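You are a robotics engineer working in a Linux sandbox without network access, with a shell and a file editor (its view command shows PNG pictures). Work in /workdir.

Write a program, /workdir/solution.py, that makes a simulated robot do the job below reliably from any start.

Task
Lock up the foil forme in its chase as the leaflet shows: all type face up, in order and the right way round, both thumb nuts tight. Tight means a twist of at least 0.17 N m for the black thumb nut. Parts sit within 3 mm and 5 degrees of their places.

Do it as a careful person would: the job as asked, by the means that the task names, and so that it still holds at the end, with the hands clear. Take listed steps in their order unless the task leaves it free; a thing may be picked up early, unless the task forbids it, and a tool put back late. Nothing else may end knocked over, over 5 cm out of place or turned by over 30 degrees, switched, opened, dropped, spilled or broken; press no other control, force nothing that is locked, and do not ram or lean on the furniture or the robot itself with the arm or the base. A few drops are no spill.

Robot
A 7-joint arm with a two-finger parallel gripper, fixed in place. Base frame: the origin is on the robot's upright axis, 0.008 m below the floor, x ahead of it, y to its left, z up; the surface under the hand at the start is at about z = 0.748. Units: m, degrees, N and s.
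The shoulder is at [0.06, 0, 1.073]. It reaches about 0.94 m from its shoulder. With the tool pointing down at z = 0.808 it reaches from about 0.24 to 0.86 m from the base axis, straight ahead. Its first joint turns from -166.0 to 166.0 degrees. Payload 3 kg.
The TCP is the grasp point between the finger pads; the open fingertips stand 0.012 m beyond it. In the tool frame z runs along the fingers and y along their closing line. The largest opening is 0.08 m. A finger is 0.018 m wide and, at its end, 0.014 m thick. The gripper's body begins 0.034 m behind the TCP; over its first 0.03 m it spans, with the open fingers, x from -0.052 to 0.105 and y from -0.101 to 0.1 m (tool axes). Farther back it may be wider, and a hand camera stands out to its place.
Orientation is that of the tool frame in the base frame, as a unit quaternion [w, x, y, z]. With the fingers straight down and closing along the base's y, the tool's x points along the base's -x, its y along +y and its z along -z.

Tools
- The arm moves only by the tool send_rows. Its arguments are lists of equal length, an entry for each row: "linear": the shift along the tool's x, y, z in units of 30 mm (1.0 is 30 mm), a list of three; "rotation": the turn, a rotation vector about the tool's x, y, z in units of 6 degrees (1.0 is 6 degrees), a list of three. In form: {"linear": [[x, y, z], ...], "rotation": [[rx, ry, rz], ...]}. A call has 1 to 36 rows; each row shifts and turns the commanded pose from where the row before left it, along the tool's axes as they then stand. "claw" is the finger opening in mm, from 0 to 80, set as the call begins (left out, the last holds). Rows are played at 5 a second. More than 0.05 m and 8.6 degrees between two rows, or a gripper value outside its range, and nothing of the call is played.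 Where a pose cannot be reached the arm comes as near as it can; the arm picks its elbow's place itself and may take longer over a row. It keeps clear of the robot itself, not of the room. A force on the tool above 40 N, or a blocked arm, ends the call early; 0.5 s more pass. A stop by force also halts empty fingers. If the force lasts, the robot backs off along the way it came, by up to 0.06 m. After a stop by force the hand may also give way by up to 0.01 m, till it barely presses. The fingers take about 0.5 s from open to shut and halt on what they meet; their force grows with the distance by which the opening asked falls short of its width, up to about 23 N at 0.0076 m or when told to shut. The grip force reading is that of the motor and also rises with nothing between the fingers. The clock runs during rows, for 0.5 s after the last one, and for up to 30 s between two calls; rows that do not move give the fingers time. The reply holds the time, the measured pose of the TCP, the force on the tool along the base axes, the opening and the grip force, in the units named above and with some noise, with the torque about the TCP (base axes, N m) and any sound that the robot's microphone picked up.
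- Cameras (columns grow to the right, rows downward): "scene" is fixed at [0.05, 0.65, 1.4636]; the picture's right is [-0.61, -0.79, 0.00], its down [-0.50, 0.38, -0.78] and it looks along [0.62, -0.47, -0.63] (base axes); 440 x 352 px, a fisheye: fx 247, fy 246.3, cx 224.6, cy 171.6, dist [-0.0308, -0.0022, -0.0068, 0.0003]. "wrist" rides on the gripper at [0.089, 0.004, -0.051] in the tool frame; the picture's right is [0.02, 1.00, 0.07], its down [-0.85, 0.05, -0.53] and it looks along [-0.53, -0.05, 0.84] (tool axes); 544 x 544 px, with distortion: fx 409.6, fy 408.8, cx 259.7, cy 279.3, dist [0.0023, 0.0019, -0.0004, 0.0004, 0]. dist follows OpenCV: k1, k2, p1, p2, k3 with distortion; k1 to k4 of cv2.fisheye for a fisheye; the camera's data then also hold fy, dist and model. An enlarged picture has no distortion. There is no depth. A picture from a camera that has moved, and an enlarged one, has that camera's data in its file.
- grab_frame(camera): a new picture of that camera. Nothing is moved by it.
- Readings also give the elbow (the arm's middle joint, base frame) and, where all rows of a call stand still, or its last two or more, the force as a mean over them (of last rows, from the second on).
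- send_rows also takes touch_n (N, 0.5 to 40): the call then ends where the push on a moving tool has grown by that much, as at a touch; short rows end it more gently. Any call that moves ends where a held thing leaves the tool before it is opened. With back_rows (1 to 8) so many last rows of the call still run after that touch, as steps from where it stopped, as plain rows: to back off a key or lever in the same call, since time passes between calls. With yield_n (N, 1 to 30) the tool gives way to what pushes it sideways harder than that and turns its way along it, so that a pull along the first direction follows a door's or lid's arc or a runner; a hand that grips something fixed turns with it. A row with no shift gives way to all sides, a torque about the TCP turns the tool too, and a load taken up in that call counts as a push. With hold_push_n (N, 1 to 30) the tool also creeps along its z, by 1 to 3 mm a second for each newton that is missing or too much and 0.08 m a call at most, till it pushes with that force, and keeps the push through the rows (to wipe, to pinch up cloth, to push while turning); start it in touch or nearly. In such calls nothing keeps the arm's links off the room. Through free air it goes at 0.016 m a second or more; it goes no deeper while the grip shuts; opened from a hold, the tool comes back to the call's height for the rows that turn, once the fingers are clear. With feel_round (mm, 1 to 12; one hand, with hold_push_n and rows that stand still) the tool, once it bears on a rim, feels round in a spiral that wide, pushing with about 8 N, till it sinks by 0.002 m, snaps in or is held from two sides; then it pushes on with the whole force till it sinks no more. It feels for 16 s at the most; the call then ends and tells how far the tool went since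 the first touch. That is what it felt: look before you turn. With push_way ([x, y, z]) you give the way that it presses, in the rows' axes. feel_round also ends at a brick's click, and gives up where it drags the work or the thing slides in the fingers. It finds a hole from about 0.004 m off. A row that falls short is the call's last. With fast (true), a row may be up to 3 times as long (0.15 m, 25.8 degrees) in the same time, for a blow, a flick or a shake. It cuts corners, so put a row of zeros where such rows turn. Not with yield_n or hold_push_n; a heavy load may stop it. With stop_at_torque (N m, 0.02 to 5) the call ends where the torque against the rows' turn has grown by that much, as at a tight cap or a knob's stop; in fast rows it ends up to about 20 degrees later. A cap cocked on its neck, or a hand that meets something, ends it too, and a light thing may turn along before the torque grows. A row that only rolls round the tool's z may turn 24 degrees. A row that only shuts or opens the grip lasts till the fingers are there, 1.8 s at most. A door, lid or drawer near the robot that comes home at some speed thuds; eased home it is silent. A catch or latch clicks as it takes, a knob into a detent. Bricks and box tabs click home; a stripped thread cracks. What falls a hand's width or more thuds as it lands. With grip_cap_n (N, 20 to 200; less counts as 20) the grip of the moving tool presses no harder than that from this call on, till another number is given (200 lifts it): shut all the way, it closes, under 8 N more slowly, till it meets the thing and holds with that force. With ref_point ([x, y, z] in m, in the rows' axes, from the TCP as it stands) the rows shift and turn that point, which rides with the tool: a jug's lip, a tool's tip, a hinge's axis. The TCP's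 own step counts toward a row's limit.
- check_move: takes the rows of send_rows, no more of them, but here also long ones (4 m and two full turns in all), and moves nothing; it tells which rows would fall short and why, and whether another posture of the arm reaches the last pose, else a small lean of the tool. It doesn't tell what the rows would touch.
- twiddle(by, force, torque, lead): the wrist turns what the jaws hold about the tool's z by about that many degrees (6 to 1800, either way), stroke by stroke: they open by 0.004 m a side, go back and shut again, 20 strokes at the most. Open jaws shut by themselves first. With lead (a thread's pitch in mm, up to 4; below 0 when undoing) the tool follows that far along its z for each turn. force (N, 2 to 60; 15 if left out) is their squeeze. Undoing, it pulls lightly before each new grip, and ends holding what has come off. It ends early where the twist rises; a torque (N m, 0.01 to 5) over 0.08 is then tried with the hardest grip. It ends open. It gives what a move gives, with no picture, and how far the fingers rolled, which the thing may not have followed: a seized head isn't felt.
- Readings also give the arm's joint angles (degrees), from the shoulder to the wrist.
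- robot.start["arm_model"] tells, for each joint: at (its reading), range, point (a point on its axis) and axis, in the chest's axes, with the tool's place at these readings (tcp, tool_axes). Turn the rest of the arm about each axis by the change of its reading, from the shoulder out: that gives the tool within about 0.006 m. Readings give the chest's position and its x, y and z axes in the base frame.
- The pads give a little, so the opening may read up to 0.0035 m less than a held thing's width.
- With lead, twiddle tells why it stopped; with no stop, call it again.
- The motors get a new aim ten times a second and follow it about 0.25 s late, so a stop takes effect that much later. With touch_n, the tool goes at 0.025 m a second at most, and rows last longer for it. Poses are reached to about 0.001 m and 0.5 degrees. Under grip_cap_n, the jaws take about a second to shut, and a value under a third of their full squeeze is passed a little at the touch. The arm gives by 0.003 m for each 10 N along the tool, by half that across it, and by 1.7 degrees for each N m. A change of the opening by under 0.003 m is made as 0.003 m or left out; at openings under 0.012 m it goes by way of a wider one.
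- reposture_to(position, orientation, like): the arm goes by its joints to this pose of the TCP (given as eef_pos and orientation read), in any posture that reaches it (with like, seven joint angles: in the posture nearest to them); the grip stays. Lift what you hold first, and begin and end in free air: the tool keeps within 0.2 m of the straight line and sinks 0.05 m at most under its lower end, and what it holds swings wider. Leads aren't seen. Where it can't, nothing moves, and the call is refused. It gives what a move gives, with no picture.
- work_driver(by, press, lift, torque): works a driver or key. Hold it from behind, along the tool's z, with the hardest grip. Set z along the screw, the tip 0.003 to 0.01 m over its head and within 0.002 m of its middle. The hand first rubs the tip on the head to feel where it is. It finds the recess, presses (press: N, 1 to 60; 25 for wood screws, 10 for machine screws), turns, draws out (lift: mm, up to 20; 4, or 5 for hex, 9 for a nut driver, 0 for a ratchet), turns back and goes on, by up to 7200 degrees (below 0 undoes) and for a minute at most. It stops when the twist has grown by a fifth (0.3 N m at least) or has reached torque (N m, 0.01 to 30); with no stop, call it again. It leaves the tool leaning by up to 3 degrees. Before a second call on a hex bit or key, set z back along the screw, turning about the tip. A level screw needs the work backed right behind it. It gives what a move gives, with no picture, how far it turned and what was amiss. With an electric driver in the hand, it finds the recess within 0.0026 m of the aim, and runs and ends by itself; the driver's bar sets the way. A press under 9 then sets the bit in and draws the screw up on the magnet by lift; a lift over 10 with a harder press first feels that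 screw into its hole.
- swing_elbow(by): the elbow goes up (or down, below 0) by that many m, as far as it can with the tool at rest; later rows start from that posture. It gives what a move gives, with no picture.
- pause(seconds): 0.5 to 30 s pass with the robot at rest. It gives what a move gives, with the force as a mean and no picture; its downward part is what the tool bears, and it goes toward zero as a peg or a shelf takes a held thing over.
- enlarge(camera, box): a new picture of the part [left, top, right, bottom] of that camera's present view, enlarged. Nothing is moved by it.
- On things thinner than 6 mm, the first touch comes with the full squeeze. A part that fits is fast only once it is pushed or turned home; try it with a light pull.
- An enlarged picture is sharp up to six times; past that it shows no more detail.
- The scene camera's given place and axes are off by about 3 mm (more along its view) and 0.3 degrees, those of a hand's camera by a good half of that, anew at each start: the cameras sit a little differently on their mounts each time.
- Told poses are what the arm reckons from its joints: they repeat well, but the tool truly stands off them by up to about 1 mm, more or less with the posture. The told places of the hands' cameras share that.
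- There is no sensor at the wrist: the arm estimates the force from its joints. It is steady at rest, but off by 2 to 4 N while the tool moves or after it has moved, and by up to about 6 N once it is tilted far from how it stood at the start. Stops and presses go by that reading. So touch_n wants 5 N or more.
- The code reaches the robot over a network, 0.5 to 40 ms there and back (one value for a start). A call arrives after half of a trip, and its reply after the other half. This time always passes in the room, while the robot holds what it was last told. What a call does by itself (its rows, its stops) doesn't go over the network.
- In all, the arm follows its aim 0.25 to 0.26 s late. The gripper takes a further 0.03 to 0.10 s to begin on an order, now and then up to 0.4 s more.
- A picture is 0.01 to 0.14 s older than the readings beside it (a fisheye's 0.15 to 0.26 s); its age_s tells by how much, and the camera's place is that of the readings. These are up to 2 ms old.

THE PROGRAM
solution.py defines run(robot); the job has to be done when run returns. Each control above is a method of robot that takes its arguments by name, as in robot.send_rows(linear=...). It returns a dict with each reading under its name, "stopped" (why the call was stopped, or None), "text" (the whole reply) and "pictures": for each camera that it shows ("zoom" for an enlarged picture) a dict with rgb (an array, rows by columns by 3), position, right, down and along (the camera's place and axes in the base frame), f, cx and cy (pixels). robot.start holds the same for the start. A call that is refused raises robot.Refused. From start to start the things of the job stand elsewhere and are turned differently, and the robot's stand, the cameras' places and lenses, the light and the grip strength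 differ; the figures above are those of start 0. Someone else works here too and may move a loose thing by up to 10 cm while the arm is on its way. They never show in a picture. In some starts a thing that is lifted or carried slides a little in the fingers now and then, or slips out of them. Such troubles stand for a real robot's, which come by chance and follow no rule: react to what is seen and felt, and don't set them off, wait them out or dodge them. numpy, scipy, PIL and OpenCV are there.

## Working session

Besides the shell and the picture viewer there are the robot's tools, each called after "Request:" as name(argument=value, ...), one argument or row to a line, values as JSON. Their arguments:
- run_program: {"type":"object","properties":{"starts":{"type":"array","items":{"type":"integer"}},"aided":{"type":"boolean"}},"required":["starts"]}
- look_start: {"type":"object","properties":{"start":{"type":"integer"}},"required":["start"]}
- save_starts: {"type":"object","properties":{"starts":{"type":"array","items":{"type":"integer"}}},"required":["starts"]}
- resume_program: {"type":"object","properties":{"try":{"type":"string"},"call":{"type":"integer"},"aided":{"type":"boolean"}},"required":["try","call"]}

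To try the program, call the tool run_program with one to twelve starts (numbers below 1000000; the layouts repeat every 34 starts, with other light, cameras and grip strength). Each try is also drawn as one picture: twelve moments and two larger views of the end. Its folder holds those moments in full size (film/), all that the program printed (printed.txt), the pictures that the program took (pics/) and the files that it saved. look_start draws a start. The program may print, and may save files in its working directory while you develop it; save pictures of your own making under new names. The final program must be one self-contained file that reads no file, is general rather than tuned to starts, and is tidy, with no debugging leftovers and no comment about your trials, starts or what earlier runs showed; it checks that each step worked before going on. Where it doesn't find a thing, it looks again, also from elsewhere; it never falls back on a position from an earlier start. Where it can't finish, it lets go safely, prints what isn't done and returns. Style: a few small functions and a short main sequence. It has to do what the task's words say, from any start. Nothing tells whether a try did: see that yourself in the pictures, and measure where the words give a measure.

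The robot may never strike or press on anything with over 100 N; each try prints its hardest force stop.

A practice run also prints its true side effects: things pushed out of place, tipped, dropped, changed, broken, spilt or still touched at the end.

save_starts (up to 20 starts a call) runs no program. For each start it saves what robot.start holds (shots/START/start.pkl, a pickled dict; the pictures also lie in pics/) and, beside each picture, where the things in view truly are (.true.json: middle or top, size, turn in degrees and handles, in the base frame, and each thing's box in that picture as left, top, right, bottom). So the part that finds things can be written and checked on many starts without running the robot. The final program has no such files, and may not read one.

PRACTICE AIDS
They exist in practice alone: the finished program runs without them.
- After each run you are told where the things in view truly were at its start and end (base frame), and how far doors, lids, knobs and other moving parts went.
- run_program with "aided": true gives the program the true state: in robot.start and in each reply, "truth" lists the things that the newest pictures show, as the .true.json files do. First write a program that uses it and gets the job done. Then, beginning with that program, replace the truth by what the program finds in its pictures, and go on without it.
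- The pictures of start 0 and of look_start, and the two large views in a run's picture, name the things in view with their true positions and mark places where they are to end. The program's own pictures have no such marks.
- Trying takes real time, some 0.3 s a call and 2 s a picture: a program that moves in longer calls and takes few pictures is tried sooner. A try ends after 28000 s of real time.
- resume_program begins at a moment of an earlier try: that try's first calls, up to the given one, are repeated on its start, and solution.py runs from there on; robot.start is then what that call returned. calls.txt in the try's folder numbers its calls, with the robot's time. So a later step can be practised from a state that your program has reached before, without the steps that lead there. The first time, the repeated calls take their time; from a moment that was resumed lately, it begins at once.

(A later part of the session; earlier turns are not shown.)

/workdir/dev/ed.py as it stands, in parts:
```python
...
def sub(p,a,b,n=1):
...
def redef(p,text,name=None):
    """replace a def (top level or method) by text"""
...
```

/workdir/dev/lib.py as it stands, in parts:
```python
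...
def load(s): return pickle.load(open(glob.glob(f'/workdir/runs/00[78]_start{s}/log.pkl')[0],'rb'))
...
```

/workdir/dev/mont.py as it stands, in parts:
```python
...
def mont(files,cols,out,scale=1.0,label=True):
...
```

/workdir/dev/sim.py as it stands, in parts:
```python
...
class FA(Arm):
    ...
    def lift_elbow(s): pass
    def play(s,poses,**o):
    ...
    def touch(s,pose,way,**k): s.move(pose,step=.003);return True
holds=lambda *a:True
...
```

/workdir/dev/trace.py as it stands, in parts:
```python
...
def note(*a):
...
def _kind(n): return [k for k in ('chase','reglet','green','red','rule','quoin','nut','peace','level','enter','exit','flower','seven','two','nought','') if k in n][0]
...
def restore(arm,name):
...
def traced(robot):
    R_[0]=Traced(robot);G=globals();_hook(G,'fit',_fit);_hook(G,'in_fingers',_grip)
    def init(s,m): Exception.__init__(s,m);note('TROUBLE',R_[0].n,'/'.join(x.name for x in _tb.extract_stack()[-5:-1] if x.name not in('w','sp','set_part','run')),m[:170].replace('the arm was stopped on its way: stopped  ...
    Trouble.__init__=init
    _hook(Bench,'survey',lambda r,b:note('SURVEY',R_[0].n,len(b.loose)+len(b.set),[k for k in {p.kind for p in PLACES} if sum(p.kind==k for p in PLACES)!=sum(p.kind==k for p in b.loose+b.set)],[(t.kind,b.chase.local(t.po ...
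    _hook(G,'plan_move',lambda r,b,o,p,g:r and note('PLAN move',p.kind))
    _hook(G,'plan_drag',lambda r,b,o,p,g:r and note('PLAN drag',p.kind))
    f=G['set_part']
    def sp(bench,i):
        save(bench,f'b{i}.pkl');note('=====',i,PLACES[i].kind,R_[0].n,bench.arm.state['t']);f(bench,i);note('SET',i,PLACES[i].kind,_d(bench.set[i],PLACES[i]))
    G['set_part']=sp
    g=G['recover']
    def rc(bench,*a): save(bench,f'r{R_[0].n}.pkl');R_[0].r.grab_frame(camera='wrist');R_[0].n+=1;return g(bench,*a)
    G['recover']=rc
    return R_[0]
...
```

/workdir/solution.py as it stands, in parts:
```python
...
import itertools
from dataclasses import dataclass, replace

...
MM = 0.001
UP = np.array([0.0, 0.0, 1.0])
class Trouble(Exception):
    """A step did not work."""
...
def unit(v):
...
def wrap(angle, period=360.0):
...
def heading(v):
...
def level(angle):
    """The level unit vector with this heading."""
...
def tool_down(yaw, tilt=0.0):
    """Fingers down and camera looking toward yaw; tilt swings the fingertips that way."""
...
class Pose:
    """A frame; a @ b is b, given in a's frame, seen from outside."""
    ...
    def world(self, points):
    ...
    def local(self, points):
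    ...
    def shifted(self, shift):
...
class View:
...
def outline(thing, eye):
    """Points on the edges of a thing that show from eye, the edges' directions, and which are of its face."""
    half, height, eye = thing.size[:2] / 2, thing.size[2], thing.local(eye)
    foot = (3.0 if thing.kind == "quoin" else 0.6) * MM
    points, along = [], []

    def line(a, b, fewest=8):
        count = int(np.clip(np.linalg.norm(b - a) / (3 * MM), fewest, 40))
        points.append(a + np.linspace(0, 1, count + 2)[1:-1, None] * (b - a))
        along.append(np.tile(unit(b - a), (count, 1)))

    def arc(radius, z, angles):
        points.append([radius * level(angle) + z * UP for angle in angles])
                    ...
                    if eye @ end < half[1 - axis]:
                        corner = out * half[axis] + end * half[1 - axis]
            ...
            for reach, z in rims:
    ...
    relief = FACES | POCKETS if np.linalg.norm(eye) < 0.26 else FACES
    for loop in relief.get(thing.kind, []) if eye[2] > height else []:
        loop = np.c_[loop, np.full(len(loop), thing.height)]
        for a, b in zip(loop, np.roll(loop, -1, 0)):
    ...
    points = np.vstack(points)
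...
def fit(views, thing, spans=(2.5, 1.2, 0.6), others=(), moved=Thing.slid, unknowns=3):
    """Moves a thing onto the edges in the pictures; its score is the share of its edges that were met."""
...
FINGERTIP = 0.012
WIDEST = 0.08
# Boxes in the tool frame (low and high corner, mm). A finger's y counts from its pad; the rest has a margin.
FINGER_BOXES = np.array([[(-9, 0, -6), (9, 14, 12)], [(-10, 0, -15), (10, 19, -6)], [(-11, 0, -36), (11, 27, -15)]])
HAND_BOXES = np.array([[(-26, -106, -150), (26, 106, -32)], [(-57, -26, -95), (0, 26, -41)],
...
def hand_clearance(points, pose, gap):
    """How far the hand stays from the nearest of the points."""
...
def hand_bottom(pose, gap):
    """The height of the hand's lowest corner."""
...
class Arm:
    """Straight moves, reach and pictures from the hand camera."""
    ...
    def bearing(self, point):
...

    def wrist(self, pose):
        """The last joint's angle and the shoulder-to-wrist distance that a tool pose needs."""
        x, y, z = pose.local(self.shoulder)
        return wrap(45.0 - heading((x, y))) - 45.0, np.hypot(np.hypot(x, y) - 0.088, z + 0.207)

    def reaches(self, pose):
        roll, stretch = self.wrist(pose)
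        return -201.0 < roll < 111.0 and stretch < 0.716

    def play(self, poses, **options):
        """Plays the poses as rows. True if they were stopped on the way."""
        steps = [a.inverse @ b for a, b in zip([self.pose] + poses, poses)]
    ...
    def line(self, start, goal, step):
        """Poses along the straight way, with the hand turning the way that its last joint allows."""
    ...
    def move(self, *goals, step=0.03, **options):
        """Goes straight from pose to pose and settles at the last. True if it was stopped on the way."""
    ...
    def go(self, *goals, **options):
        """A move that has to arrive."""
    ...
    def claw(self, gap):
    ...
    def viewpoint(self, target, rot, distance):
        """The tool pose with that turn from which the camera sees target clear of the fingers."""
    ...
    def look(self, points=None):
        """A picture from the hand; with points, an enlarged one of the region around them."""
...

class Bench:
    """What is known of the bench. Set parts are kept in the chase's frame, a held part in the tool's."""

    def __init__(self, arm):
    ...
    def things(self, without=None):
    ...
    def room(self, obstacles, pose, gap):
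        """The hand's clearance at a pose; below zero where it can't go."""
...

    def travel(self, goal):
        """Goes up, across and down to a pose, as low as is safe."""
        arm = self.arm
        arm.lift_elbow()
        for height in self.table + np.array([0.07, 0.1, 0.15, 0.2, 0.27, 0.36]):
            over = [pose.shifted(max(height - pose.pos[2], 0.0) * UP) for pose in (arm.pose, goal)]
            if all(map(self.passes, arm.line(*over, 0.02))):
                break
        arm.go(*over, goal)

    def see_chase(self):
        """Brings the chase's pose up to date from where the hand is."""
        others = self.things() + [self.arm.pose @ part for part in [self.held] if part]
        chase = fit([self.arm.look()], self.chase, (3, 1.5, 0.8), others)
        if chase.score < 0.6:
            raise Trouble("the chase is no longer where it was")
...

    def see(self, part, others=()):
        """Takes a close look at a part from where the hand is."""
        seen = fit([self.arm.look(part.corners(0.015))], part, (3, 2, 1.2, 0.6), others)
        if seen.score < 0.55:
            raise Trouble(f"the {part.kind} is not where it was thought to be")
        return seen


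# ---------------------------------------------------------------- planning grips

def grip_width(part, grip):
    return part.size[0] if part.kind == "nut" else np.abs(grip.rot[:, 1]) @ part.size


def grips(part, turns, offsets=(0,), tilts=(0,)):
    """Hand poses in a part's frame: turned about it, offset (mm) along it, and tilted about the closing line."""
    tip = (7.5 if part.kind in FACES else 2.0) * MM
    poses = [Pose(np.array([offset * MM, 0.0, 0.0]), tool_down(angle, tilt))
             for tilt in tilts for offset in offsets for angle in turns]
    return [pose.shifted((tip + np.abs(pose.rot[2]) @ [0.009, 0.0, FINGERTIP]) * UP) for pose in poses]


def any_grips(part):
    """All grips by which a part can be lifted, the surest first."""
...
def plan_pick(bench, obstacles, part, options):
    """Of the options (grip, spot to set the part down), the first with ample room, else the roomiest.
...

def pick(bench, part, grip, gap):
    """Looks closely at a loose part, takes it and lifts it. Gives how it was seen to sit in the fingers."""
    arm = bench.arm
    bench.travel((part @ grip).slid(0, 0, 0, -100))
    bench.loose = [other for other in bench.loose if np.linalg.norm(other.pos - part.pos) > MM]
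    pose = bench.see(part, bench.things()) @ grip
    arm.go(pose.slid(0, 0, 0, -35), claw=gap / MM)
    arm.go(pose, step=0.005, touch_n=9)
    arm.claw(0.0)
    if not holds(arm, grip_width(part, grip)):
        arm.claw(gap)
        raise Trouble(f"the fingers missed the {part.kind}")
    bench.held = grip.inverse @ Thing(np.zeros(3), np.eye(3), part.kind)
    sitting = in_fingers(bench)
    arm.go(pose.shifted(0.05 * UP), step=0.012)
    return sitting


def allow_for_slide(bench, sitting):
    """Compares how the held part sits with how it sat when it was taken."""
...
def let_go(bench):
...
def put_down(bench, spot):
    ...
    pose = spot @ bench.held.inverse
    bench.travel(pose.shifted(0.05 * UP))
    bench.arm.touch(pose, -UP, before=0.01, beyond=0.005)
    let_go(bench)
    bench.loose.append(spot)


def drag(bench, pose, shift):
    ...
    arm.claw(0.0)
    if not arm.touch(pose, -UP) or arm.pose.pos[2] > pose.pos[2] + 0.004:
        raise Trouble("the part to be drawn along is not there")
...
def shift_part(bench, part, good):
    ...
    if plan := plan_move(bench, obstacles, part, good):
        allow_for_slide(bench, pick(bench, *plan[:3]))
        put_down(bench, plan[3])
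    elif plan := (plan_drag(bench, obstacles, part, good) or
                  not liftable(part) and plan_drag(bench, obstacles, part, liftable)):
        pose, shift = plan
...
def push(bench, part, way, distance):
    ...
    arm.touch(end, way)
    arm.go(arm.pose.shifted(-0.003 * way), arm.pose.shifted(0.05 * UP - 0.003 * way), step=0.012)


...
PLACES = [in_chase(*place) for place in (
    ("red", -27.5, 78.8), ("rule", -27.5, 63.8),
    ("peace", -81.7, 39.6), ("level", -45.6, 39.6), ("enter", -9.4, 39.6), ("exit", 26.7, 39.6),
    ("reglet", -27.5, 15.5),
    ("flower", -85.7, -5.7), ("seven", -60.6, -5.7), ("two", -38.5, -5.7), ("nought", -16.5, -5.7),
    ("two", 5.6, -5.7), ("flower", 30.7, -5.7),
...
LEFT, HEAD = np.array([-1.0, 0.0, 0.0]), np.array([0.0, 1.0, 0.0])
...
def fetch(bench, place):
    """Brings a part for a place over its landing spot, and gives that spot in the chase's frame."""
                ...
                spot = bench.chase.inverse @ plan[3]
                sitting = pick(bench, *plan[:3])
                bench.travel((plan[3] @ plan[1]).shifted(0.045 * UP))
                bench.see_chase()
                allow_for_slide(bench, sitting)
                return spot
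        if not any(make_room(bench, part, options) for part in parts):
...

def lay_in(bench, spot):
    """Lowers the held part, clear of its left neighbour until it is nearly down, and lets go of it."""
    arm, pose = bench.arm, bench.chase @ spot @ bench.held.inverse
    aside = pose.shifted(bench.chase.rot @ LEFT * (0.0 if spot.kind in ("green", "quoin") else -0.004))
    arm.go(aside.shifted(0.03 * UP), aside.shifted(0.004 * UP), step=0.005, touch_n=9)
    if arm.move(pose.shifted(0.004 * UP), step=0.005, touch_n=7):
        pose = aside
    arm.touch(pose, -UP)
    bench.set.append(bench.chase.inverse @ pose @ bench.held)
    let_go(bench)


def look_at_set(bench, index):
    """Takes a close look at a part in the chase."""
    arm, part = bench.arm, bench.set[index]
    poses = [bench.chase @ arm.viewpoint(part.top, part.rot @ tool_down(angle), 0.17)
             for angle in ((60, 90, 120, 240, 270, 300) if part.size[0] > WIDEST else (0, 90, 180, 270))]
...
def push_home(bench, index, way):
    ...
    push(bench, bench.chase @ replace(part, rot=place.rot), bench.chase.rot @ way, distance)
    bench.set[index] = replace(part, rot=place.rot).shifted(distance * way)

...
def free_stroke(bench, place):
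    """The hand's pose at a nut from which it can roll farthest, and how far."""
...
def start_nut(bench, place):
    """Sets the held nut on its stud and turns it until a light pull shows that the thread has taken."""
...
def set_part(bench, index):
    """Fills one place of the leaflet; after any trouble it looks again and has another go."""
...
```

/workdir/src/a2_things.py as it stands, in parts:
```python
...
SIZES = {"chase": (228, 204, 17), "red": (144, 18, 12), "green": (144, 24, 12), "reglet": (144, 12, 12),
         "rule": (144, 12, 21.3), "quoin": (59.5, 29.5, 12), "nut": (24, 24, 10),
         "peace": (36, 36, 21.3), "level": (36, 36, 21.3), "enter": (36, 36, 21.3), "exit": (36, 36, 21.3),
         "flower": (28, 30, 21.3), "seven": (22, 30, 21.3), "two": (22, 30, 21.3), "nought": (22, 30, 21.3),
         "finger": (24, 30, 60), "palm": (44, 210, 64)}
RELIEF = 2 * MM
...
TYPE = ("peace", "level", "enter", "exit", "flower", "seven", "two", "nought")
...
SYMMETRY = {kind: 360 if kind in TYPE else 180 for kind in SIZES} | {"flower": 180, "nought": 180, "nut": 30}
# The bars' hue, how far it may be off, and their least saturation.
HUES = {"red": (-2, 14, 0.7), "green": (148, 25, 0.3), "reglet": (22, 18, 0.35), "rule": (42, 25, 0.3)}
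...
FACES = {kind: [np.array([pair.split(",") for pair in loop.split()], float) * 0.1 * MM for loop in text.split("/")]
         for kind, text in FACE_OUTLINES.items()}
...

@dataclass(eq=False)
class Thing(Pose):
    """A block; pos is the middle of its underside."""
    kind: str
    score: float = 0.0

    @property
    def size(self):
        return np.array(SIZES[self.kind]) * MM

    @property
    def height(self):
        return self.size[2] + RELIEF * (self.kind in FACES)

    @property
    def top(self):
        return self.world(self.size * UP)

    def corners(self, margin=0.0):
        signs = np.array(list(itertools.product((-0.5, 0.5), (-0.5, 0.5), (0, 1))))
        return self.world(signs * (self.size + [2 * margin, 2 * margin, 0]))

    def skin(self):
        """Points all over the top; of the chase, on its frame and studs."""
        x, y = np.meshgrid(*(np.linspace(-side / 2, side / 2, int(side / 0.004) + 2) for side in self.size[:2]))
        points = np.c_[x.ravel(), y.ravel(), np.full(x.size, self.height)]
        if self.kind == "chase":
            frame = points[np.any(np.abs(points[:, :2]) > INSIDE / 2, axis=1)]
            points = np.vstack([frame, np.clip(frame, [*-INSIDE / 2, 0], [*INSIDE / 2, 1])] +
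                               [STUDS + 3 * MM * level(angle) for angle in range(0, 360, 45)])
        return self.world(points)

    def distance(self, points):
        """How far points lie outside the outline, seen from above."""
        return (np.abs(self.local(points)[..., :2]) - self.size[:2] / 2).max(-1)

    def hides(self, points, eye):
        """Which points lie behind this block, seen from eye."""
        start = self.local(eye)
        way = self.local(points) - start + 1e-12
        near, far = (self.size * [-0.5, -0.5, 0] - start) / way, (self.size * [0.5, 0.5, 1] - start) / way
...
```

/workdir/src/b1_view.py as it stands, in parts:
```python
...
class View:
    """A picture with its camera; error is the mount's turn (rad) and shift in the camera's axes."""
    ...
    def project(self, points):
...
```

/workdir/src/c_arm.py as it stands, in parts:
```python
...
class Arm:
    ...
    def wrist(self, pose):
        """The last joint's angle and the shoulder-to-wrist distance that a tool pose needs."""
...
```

```bash
cd /workdir && c(){ grep -B$3 -m1 "^TROUBLE $2" runs/024_start$1/trace.txt | sed 's/<genexpr>\/make_room\///; s/np.float64//' | grep send| cut -c1-150; echo; }; c 0 495 4; c 1 115 3; c 5 106 3;  c 6 346 2; c 6 394 2; cat > /tmp/a.py <<'E'
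exec(open('/workdir/dev/lib.py').read())
def best(run,p,after,k=3):
    o=[]
    for j in sorted(glob.glob(f'/workdir/runs/{run}/pics/*wrist.json'))[after:]:
        J=json.load(open(j));v=View(dict(J,rgb=np.zeros((544,544,3))),np.zeros(6));u=v.project(np.array(p))
        if 60<u[0]<480 and 60<u[1]<380: o.append((np.linalg.norm(v.eye-p),j,u.astype(int)))
    o.sort(key=lambda x:x[0])
    return [cv2.resize(cv2.imread(j[:-4]+'png')[u[1]-60:u[1]+60,u[0]-60:u[0]+60],None,fx=3,fy=3,interpolation=cv2.INTER_CUBIC) for _,j,u in o[::3][:k]]
mont(best('024_start0',[.661,.348,.771],-60)+best('024_start1',[.078,.678,.75],-60),3,'v/m.png')
E
python /tmp/a.py
```

```text
  492 send fetch/pick/claw 4 {'claw': 0.0} [753.4 316.4 767.4] F [1.7 1.  0.9] T 0.03 w 29.8 g 23 q [  11   66   22   64  -24   55 -115] 
  494 send fetch/pick/go 7  [753.4 316.1 817.2] F [ 0.6  0.1 -0.4] T 0.02 w 29.8 g 23 q [  10   60   23   66  -24   59 -115] 
  495 send fetch/travel/go 30  [646.3 326.7 818.7] F [0.2 1.5 1. ] T 0.05 w 0.0 g 18 q [ 24  40   6  99  -6  41 -12] STOP row 15: the held thing left 

  113 send fetch/pick/claw 4 {'claw': 0.0} [ 81.6 670.1 754.6] F [-0.2 -0.6  1. ] T 0.07 w 17.1 g 27 q [ 65  52  26  94 -33  41  82] 
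  115 send fetch/pick/go 7  [ 81.3 670.9 800.1] F [-0.9 -0.8  0.1] T -0.05 w 0.0 g 19 q [ 62  48  30  96 -32  45  81] STOP row 4: the held thing left 

  104 send fetch/pick/claw 4 {'claw': 0.0} [ 30.6 721.2 753. ] F [ 0.5 -0.6  0.4] T 0.11 w 17.2 g 33 q [ 69  62  31  78 -37  50 -32] 
  106 send fetch/pick/go 7  [ 31.5 721.3 802.5] F [-0.2 -0.3 -2.3] T -0.05 w 0.0 g 24 q [ 67  57  33  81 -35  53 -32] STOP row 6: the held thing left 

  345 send fetch/pick/go 7  [238.1 461.7 802.6] F [ 1.4  0.5 -4.9] T -0.07 w 29.9 g 20 q [  31   26   33  136  -35   26 -163] 
  346 send fetch/travel/go 36  [338.  438.1 804.1] F [ 1.5 -0.9 -3.5] T 0.03 w 0.0 g 15 q [ 52  24   5 133  -5  24 -49] STOP row 20: the held thing le

  393 send fetch/pick/go 7  [539.3 113.1 802.6] F [ 2.6 -1.9 -6.6] T 0.02 w 29.9 g 20 q [ -13   23   23  137  -24   23 -146] 
  394 send fetch/travel/go 33  [448.9 413.3 807.7] F [ 2.7 -2.7 -3.4] T 0.10 w 0.0 g 14 q [ 62  29 -14 123  15  29  84] STOP row 30: the held thing le
```

View /workdir/v/m.png

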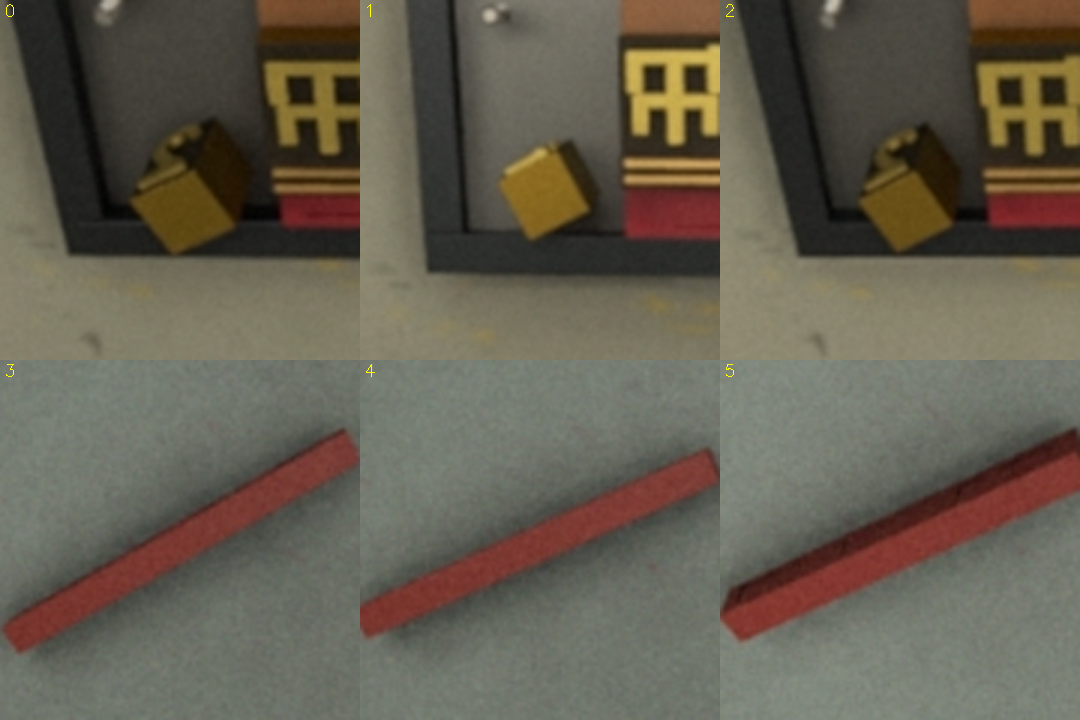

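```bash
cd /workdir
cat > /tmp/e.py <<'E'
exec(open('/workdir/dev/ed.py').read())
sub('a1','import dataclass, replace','import dataclass, field, replace')
s=open('src/a2_things.py').read();a=s.index('@dataclass(eq=False)\nclass Thing');b=s.index('    def corners(')
s=s[:a]+'''@dataclass(eq=False)
class Thing(Pose):
    """A block; pos is the middle of its underside. If it has fallen over, lie turns its own axes into these."""
    kind: str
    score: float = 0.0
    lie: np.ndarray = field(default_factory=lambda: np.eye(3))

    @property
    def size(self):
        return np.abs(self.lie) @ SIZES[self.kind] * MM

    @property
    def face_up(self):
        return self.lie[2, 2] > 0.5

    @property
    def height(self):
        return self.size[2] + RELIEF * (self.kind in FACES and self.face_up)

    @property
    def top(self):
        return self.world(self.size * UP)

    @property
    def middle(self):
        return self.world(self.size * UP / 2)

    def lying(self, lie):
        """The same block, with another of its sides counted as the underside."""
        other = replace(self, rot=self.rot @ self.lie @ lie.T, lie=lie)
        return other.shifted(self.middle - other.middle)

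    def on_lowest_side(self):
        return self.lying(max(LIES, key=lambda lie: (self.rot @ self.lie)[2] @ lie[2] + 1e-6 * lie[0, 0]))

    def fallen_flat(self):
        """The block after it has dropped flat about its lowest corner."""
        leaning = self.on_lowest_side()
        flat = replace(leaning, rot=Rotation.align_vectors([UP], [leaning.rot[:, 2]])[0].as_matrix() @ leaning.rot)
        lowest = leaning.corners()[:, 2].argmin()
        return flat.shifted(leaning.corners()[lowest] - flat.corners()[lowest])

'''+s[b:]
s=s.replace('''# The bars' hue''','''LIES = Rotation.create_group("O").as_matrix().round()
# The bars' hue''')
s=s.replace('''        """Points all over the top; of the chase, on its frame and studs."""
        x, y = np.meshgrid(*(np.linspace(-side / 2, side / 2, int(side / 0.004) + 2) for side in self.size[:2]))
        points = np.c_[x.ravel(), y.ravel(), np.full(x.size, self.height)]
''','''        """Points all over the top, and below it on a tall thing; of the chase, on its frame and studs."""
        x, y = (np.linspace(-side / 2, side / 2, int(side / 0.004) + 2) for side in self.size[:2])
        points = np.stack(np.meshgrid(x, y, np.arange(self.height, 0.0, -0.025)), -1).reshape(-1, 3)
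''')
open('src/a2_things.py','w').write(s)
sub('b1','''    half, height, eye = thing.size[:2] / 2, thing.size[2], thing.local(eye)
''','''    half, height, eye = thing.size[:2] / 2, thing.size[2], thing.local(eye)
    own = thing.inverse @ thing.lying(np.eye(3))
''')
sub('b1','''if eye[2] > height else []:
        loop = np.c_[loop, np.full(len(loop), thing.height)]''','''if unit(eye - own.top) @ own.rot[:, 2] > 0.3 else []:
        loop = own.world(np.c_[loop, np.full(len(loop), own.height)])''')
redef('c_','''
    def wrist(self, pose):
        """What a tool pose needs: the last joint's angle, the wrist's distance from the shoulder, and its bend."""
        back = heading(pose.local(self.shoulder))
        joint = pose.world(0.088 * level(back) - 0.207 * UP) - self.shoulder
        stretch = np.linalg.norm(joint)
        fold = np.arccos(min((FOREARM ** 2 + stretch ** 2 - UPPER_ARM ** 2) / (2 * FOREARM * stretch), 1.0))
        bend = np.arctan2(-pose.rot[2, 2], pose.rot[:, 2] @ level(heading(joint))) + np.arcsin(joint[2] / stretch) - fold
        return wrap(45.0 - back) - 45.0, stretch, np.degrees(bend)
''')
redef('c_','''
    def reaches(self, pose):
        roll, stretch, bend = self.wrist(pose)
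        sideways = abs(pose.rot[:, 2] @ level(self.bearing(pose.pos) + 90.0))
        return abs(roll + 45.0) < 156.0 - 50.0 * sideways and stretch < 0.716 and bend > 7.0
''')
sub('c_','WIDEST = 0.08\n','WIDEST = 0.08\nUPPER_ARM, FOREARM = 0.327, 0.393\n')
redef('e_','''
    def passes(self, obstacles, pose):
        """Whether the hand and its load are high enough at a pose, and keep off these obstacles."""
        if self.held:
            load = (pose @ self.held).on_lowest_side()
            lowest = load.corners()[:, 2].min()
            if lowest < self.table + CARRY or np.any(load.distance(obstacles[obstacles[:, 2] > lowest - 0.008]) < 0.008):
                return False
        return (hand_bottom(pose, self.arm.gap) > self.table + CARRY
                and hand_clearance(obstacles, pose, self.arm.gap) > 0.008)
''')
redef('e_','''
    def travel(self, goal):
        """Goes up, across and down to a pose, as low as is safe."""
        arm, obstacles = self.arm, self.obstacles()
        obstacles = obstacles[obstacles[:, 2] > self.table + CARRY - 0.008]
        arm.lift_elbow()
        for height in self.table + np.array([0.055, 0.061, 0.075, 0.1, 0.14, 0.18, 0.22, 0.28, 0.36]):
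            over = [pose.shifted(max(height - pose.pos[2], 0.0) * UP) for pose in (arm.pose, goal)]
            if all(self.passes(obstacles, pose) for pose in arm.line(*over, 0.02)):
                break
        arm.go(*over, goal)
''')
sub('e_','\n\nclass Bench','\n\nCARRY = 0.04\n\n\nclass Bench')
sub('e_','chase.score < 0.6:','chase.score < 0.5:')
redef('e_','''
    def see(self, part, others=()):
        """Takes a close look at a part from where the hand is."""
        view, fits = self.arm.look(part.corners(0.015)), []
        for x, y in itertools.product((0, 3.5, -3.5), repeat=2):
            fits.append(fit([view], part.slid(x, y), (3, 2, 1.2, 0.6), others))
            if fits[-1].score > 0.78:
                break
        seen = max(fits, key=lambda thing: thing.score)
        if seen.score < 0.55:
            raise Trouble(f"the {part.kind} is not where it was thought to be")
        return seen

    def circle(self, target, distance, tilt, points=None):
        """Pictures of a spot from all sides that there is room on."""
        arm, views = self.arm, []
        for yaw in arm.bearing(target) + np.arange(-100, 200, 58):
            poses = [arm.viewpoint(target, tool_down(yaw, less), distance) for less in (tilt, tilt - 15, tilt - 30)]
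            for pose in [pose for pose in poses if self.room(self.tall, pose, WIDEST) > 0.01][:1]:
                self.travel(pose)
                views.append(arm.look(points))
        return views
''')
redef('f_','',name='in_fingers');redef('f_','',name='allow_for_slide')
sub('f_','< 0.002\n','< 0.003\n')
redef('f_','''
def pick(bench, part, grip, gap):
    """Looks closely at a loose part, takes it and lifts it."""
    arm = bench.arm
    bench.travel((part @ grip).slid(0, 0, 0, -100))
    bench.loose = [other for other in bench.loose if np.linalg.norm(other.pos - part.pos) > MM]
    pose = bench.see(part, bench.things()) @ grip
    arm.go(pose.slid(0, 0, 0, -35), claw=gap / MM)
    arm.go(pose, step=0.005, touch_n=9)
    arm.claw(0.0)
    if not holds(arm, grip_width(part, grip)):
        arm.claw(gap)
        raise Trouble(f"the fingers missed the {part.kind}")
    bench.held = (part @ grip).inverse @ part
    arm.go(pose.shifted(0.03 * UP), step=0.012)
''')
sub('f_','allow_for_slide(bench, pick(bench, *plan[:3]))','pick(bench, *plan[:3])')
sub('f_','''    bench.travel(pose.shifted(0.05 * UP))
    bench.arm.touch(pose, -UP, before=0.01, beyond=0.005)
    let_go(bench)
    bench.loose.append(spot)
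''','''    bench.travel(pose.shifted(0.035 * UP))
    bench.arm.touch(pose, -UP, before=0.008, beyond=0.005)
    bench.loose.append(spot.fallen_flat())
    if bench.arm.pose.pos[2] > pose.pos[2] + 0.009:
        raise Trouble(f"something lies where the {spot.kind} was to go")
    let_go(bench)
''')
sub('f_','if not arm.touch(pose, -UP) or','if not arm.touch(pose, -UP, beyond=0.007) or')
sub('f_','''    arm.go(arm.pose.shifted(-0.003 * way), arm.pose.shifted(0.05 * UP - 0.003 * way), step=0.012)
''','''    clear = arm.pose.shifted(-0.003 * way)
    arm.go(clear)
    arm.go(clear, clear.shifted(0.05 * UP), step=0.012)
''')
sub('g_','''                sitting = pick(bench, *plan[:3])
                bench.travel((plan[3] @ plan[1]).shifted(0.045 * UP))
                bench.see_chase()
                allow_for_slide(bench, sitting)
''','''                pick(bench, *plan[:3])
                bench.travel((plan[3] @ plan[1]).shifted(0.033 * UP))
                bench.see_chase()
''')
redef('g_','''
def lay_in(bench, spot):
    """Lowers the held part to the floor, clear of its left neighbour, moves it up to that and lets go."""
    arm, pose = bench.arm, bench.chase @ spot @ bench.held.inverse
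    left = bench.chase.rot @ LEFT * (0.0 if spot.kind in ("green", "quoin") else 0.004)
    arm.go(pose.shifted(0.03 * UP - left))
    arm.touch(pose.shifted(-left), -UP)
    slid = arm.pose.pos[2] - pose.pos[2]
    if slid > 0.007 or not holds(arm, grip_width(bench.held, bench.held.inverse)):
        raise Trouble(f"the {spot.kind} did not get down to the floor")
    if left.any():
        arm.move(pose.shifted((slid + 0.003) * UP - left), pose.shifted((slid + 0.003) * UP), step=0.005, touch_n=7)
        arm.touch(arm.pose.shifted(-0.003 * UP), -UP, before=0.003)
    bench.set.append(spot)
    let_go(bench)
''')
sub('g_','''    bench.set[index] = replace(part, rot=place.rot).shifted(distance * way)''','''    bench.set[index] = replace(part, rot=place.rot).shifted((distance + 0.5 * MM) * way)''')
E
python /tmp/e.py; python dev/sim.py 0 2 6 7 8 12 16
cat > dev/x1.py <<'E'
import glob as _g,json as _j
def mine(robot,name='b0.pkl',runs='*'):
    f=robot.start['pictures']['wrist']['f']
    for d in sorted(_g.glob(f'/workdir/runs/{runs}/{name}'))[::-1]:
        d=d[:-len(name)]
        if abs(_j.load(open(sorted(_g.glob(d+'pics/*wrist.json'))[0]))['f']-f)<1e-6: return int(d.split('start')[1][:-1]),d+name
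def dump(views): return [(v.picture,v.eye,v.axes,[(t.pos,t.rot,t.kind) for t in v.fingers]) for v in views]
def drop(bench,kind,target,rng,tilt):
    arm=bench.arm
    for part in [p for p in bench.loose if p.kind==kind]:
        plan=plan_pick(bench,bench.obstacles(part),part,[(g,part) for g in any_grips(part)[:4]])
        if plan: break
    else: return None
    pick(bench,*plan[:3])
    for k in range(50):
        pose=Pose(target*[1,1,0]+(bench.table+.061)*UP,tool_down(rng.uniform(0,360),-tilt))
        if bench.room(bench.tall,pose,WIDEST)>.015 and (pose@bench.held).distance(bench.tall[bench.tall[:,2]<bench.table+.07]).min()>.01: break
        target=target-.003*level(arm.bearing(target))
    bench.travel(pose);hint=pose@bench.held;arm.claw(arm.gap+.006);bench.held=None;arm.go(pose.shifted(.08*UP));arm.claw(WIDEST);return hint
def run(robot):
    s,f=mine(robot);robot=traced(robot);arm=Arm(robot);bench=restore(arm,f);rng=np.random.default_rng(s)
    try:
        if s in(3,6):
            lay_in(bench,fetch(bench,PLACES[16]));place=PLACES[18];start_nut(bench,fetch(bench,place))
            pose,arc=free_stroke(bench,place);pose=pose.shifted(.002*UP);arm.go(pose)
            def probe(t,tag):
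                arm.claw(0);st=arm.play([pose.slid(0,0,a) for a in np.arange(2,43,2)],stop_at_torque=t);note('REP',tag,t,st,'%.0f'%wrap(pose.yaw-arm.pose.yaw));arm.claw(.034);arm.go(pose)
            def tw(t,tag):
                arm.state=robot.twiddle(by=60,force=60,torque=t);note('REP tw',tag,t,arm.state['stopped'],arm.state['fingers rolled'],arm.state['strokes'],'%.0f'%wrap(pose.yaw-arm.pose.yaw));arm.go(pose)
            for t in(.15,.15,.2,.2,.2,.25,.25): probe(t,'free')
            for t in(.15,.2,.2): tw(t,'free')
            for k in range(int(1800/arc)+1): arm.claw(0);arm.move(pose.slid(0,0,arc));arm.claw(.034);arm.go(pose)
            for t in(.2,.2,.25,.25,.3,.3,.35,.35,.4,.5): probe(t,'seated')
            for t in(.17,.2,.25,.3,.4): tw(t,'seated')
            arm.go(pose.shifted(.1*UP));return
        for i in range(5): set_part(bench,i)
        out=[];T=lambda t:(t.pos,t.rot,t.kind)
        spots=[bench.chase.world(np.array([x,y,0])*MM) for x,y in rng.permutation([(-50,25),(107,-30),(-107,-50),(30,-95),(60,85),(0,-25)])]
        kinds=list(rng.permutation(['two','quoin','nut','flower','exit']))+[['green','rule','reglet'][s%3],'seven',['rule','green'][s%3==1],'nought']
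        for k,kind in enumerate(kinds):
            try:
                hint=drop(bench,kind,spots[k] if k<6 else [p for p in bench.loose if p.kind==kind][0].pos,rng,rng.choice([0,50]) if kind in TYPE else 0)
                if hint is None: continue
                a=bench.circle(hint.pos*[1,1,0]+(bench.table+.015)*UP+np.r_[rng.uniform(-.03,.03,2),0],.28,0)
                t=[t for t in robot.truth if _kind(t['name'])==kind and np.linalg.norm(np.array(t['centre'])-hint.pos)<.09];c=np.array(t[0]['centre']) if t else hint.pos*[1,1,0]+(bench.table+.02)*UP
                b=bench.circle(c,.22,15,hint.shifted(c-hint.middle).corners(.03))
                out.append(dict(hint=T(hint),a=dump(a),b=dump(b),true=t,known=[T(t) for t in bench.things()],chase=T(bench.chase),white=bench.white));_pk.dump(out,open('drops.pkl','wb'))
            except Trouble: arm.claw(arm.gap+.006);bench.held=None
    except Exception: note('CRASH',_tb.format_exc()[-500:])
E
cat src/*.py dev/trace.py dev/x1.py > solution.py; python -c "import solution"
```

```text
Traceback (most recent call last):
  File "/tmp/e.py", line 106, in <module>
    redef('e_','''
    ~~~~~^^^^^^^^^
        def see(self, part, others=()):
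        ^^^^^^^^^^^^^^^^^^^^^^^^^^^^^^^
    ...<19 lines>...
            return views
            ^^^^^^^^^^^^
    ''')
    ^^^^
  File "<string>", line 11, in redef
AttributeError: 'NoneType' object has no attribute 'start'
multiprocessing.pool.RemoteTraceback: 
"""
Traceback (most recent call last):
  File "/workdir/dev/sim.py", line 49, in one
    b=bench_of(s);out=[];t0=time.time();n=len(b.loose)
  File "/workdir/dev/sim.py", line 27, in bench_of
    b=Bench.__new__(Bench);b.arm=FA();b.arm.b=b;b.set=[];b.held=None
      ^^^^^
NameError: name 'Bench' is not defined. Did you mean: 'fetch'?
"""

The above exception was the direct cause of the following exception:

Traceback (most recent call last):
  File "/workdir/dev/sim.py", line 67, in <module>
    for x in P.imap(one,[int(a) for a in sys.argv[1:]]): print(x)
             ~~~~~~^^^^^^^^^^^^^^^^^^^^^^^^^^^^^^^^^^^^
NameError: name 'Bench' is not defined
```

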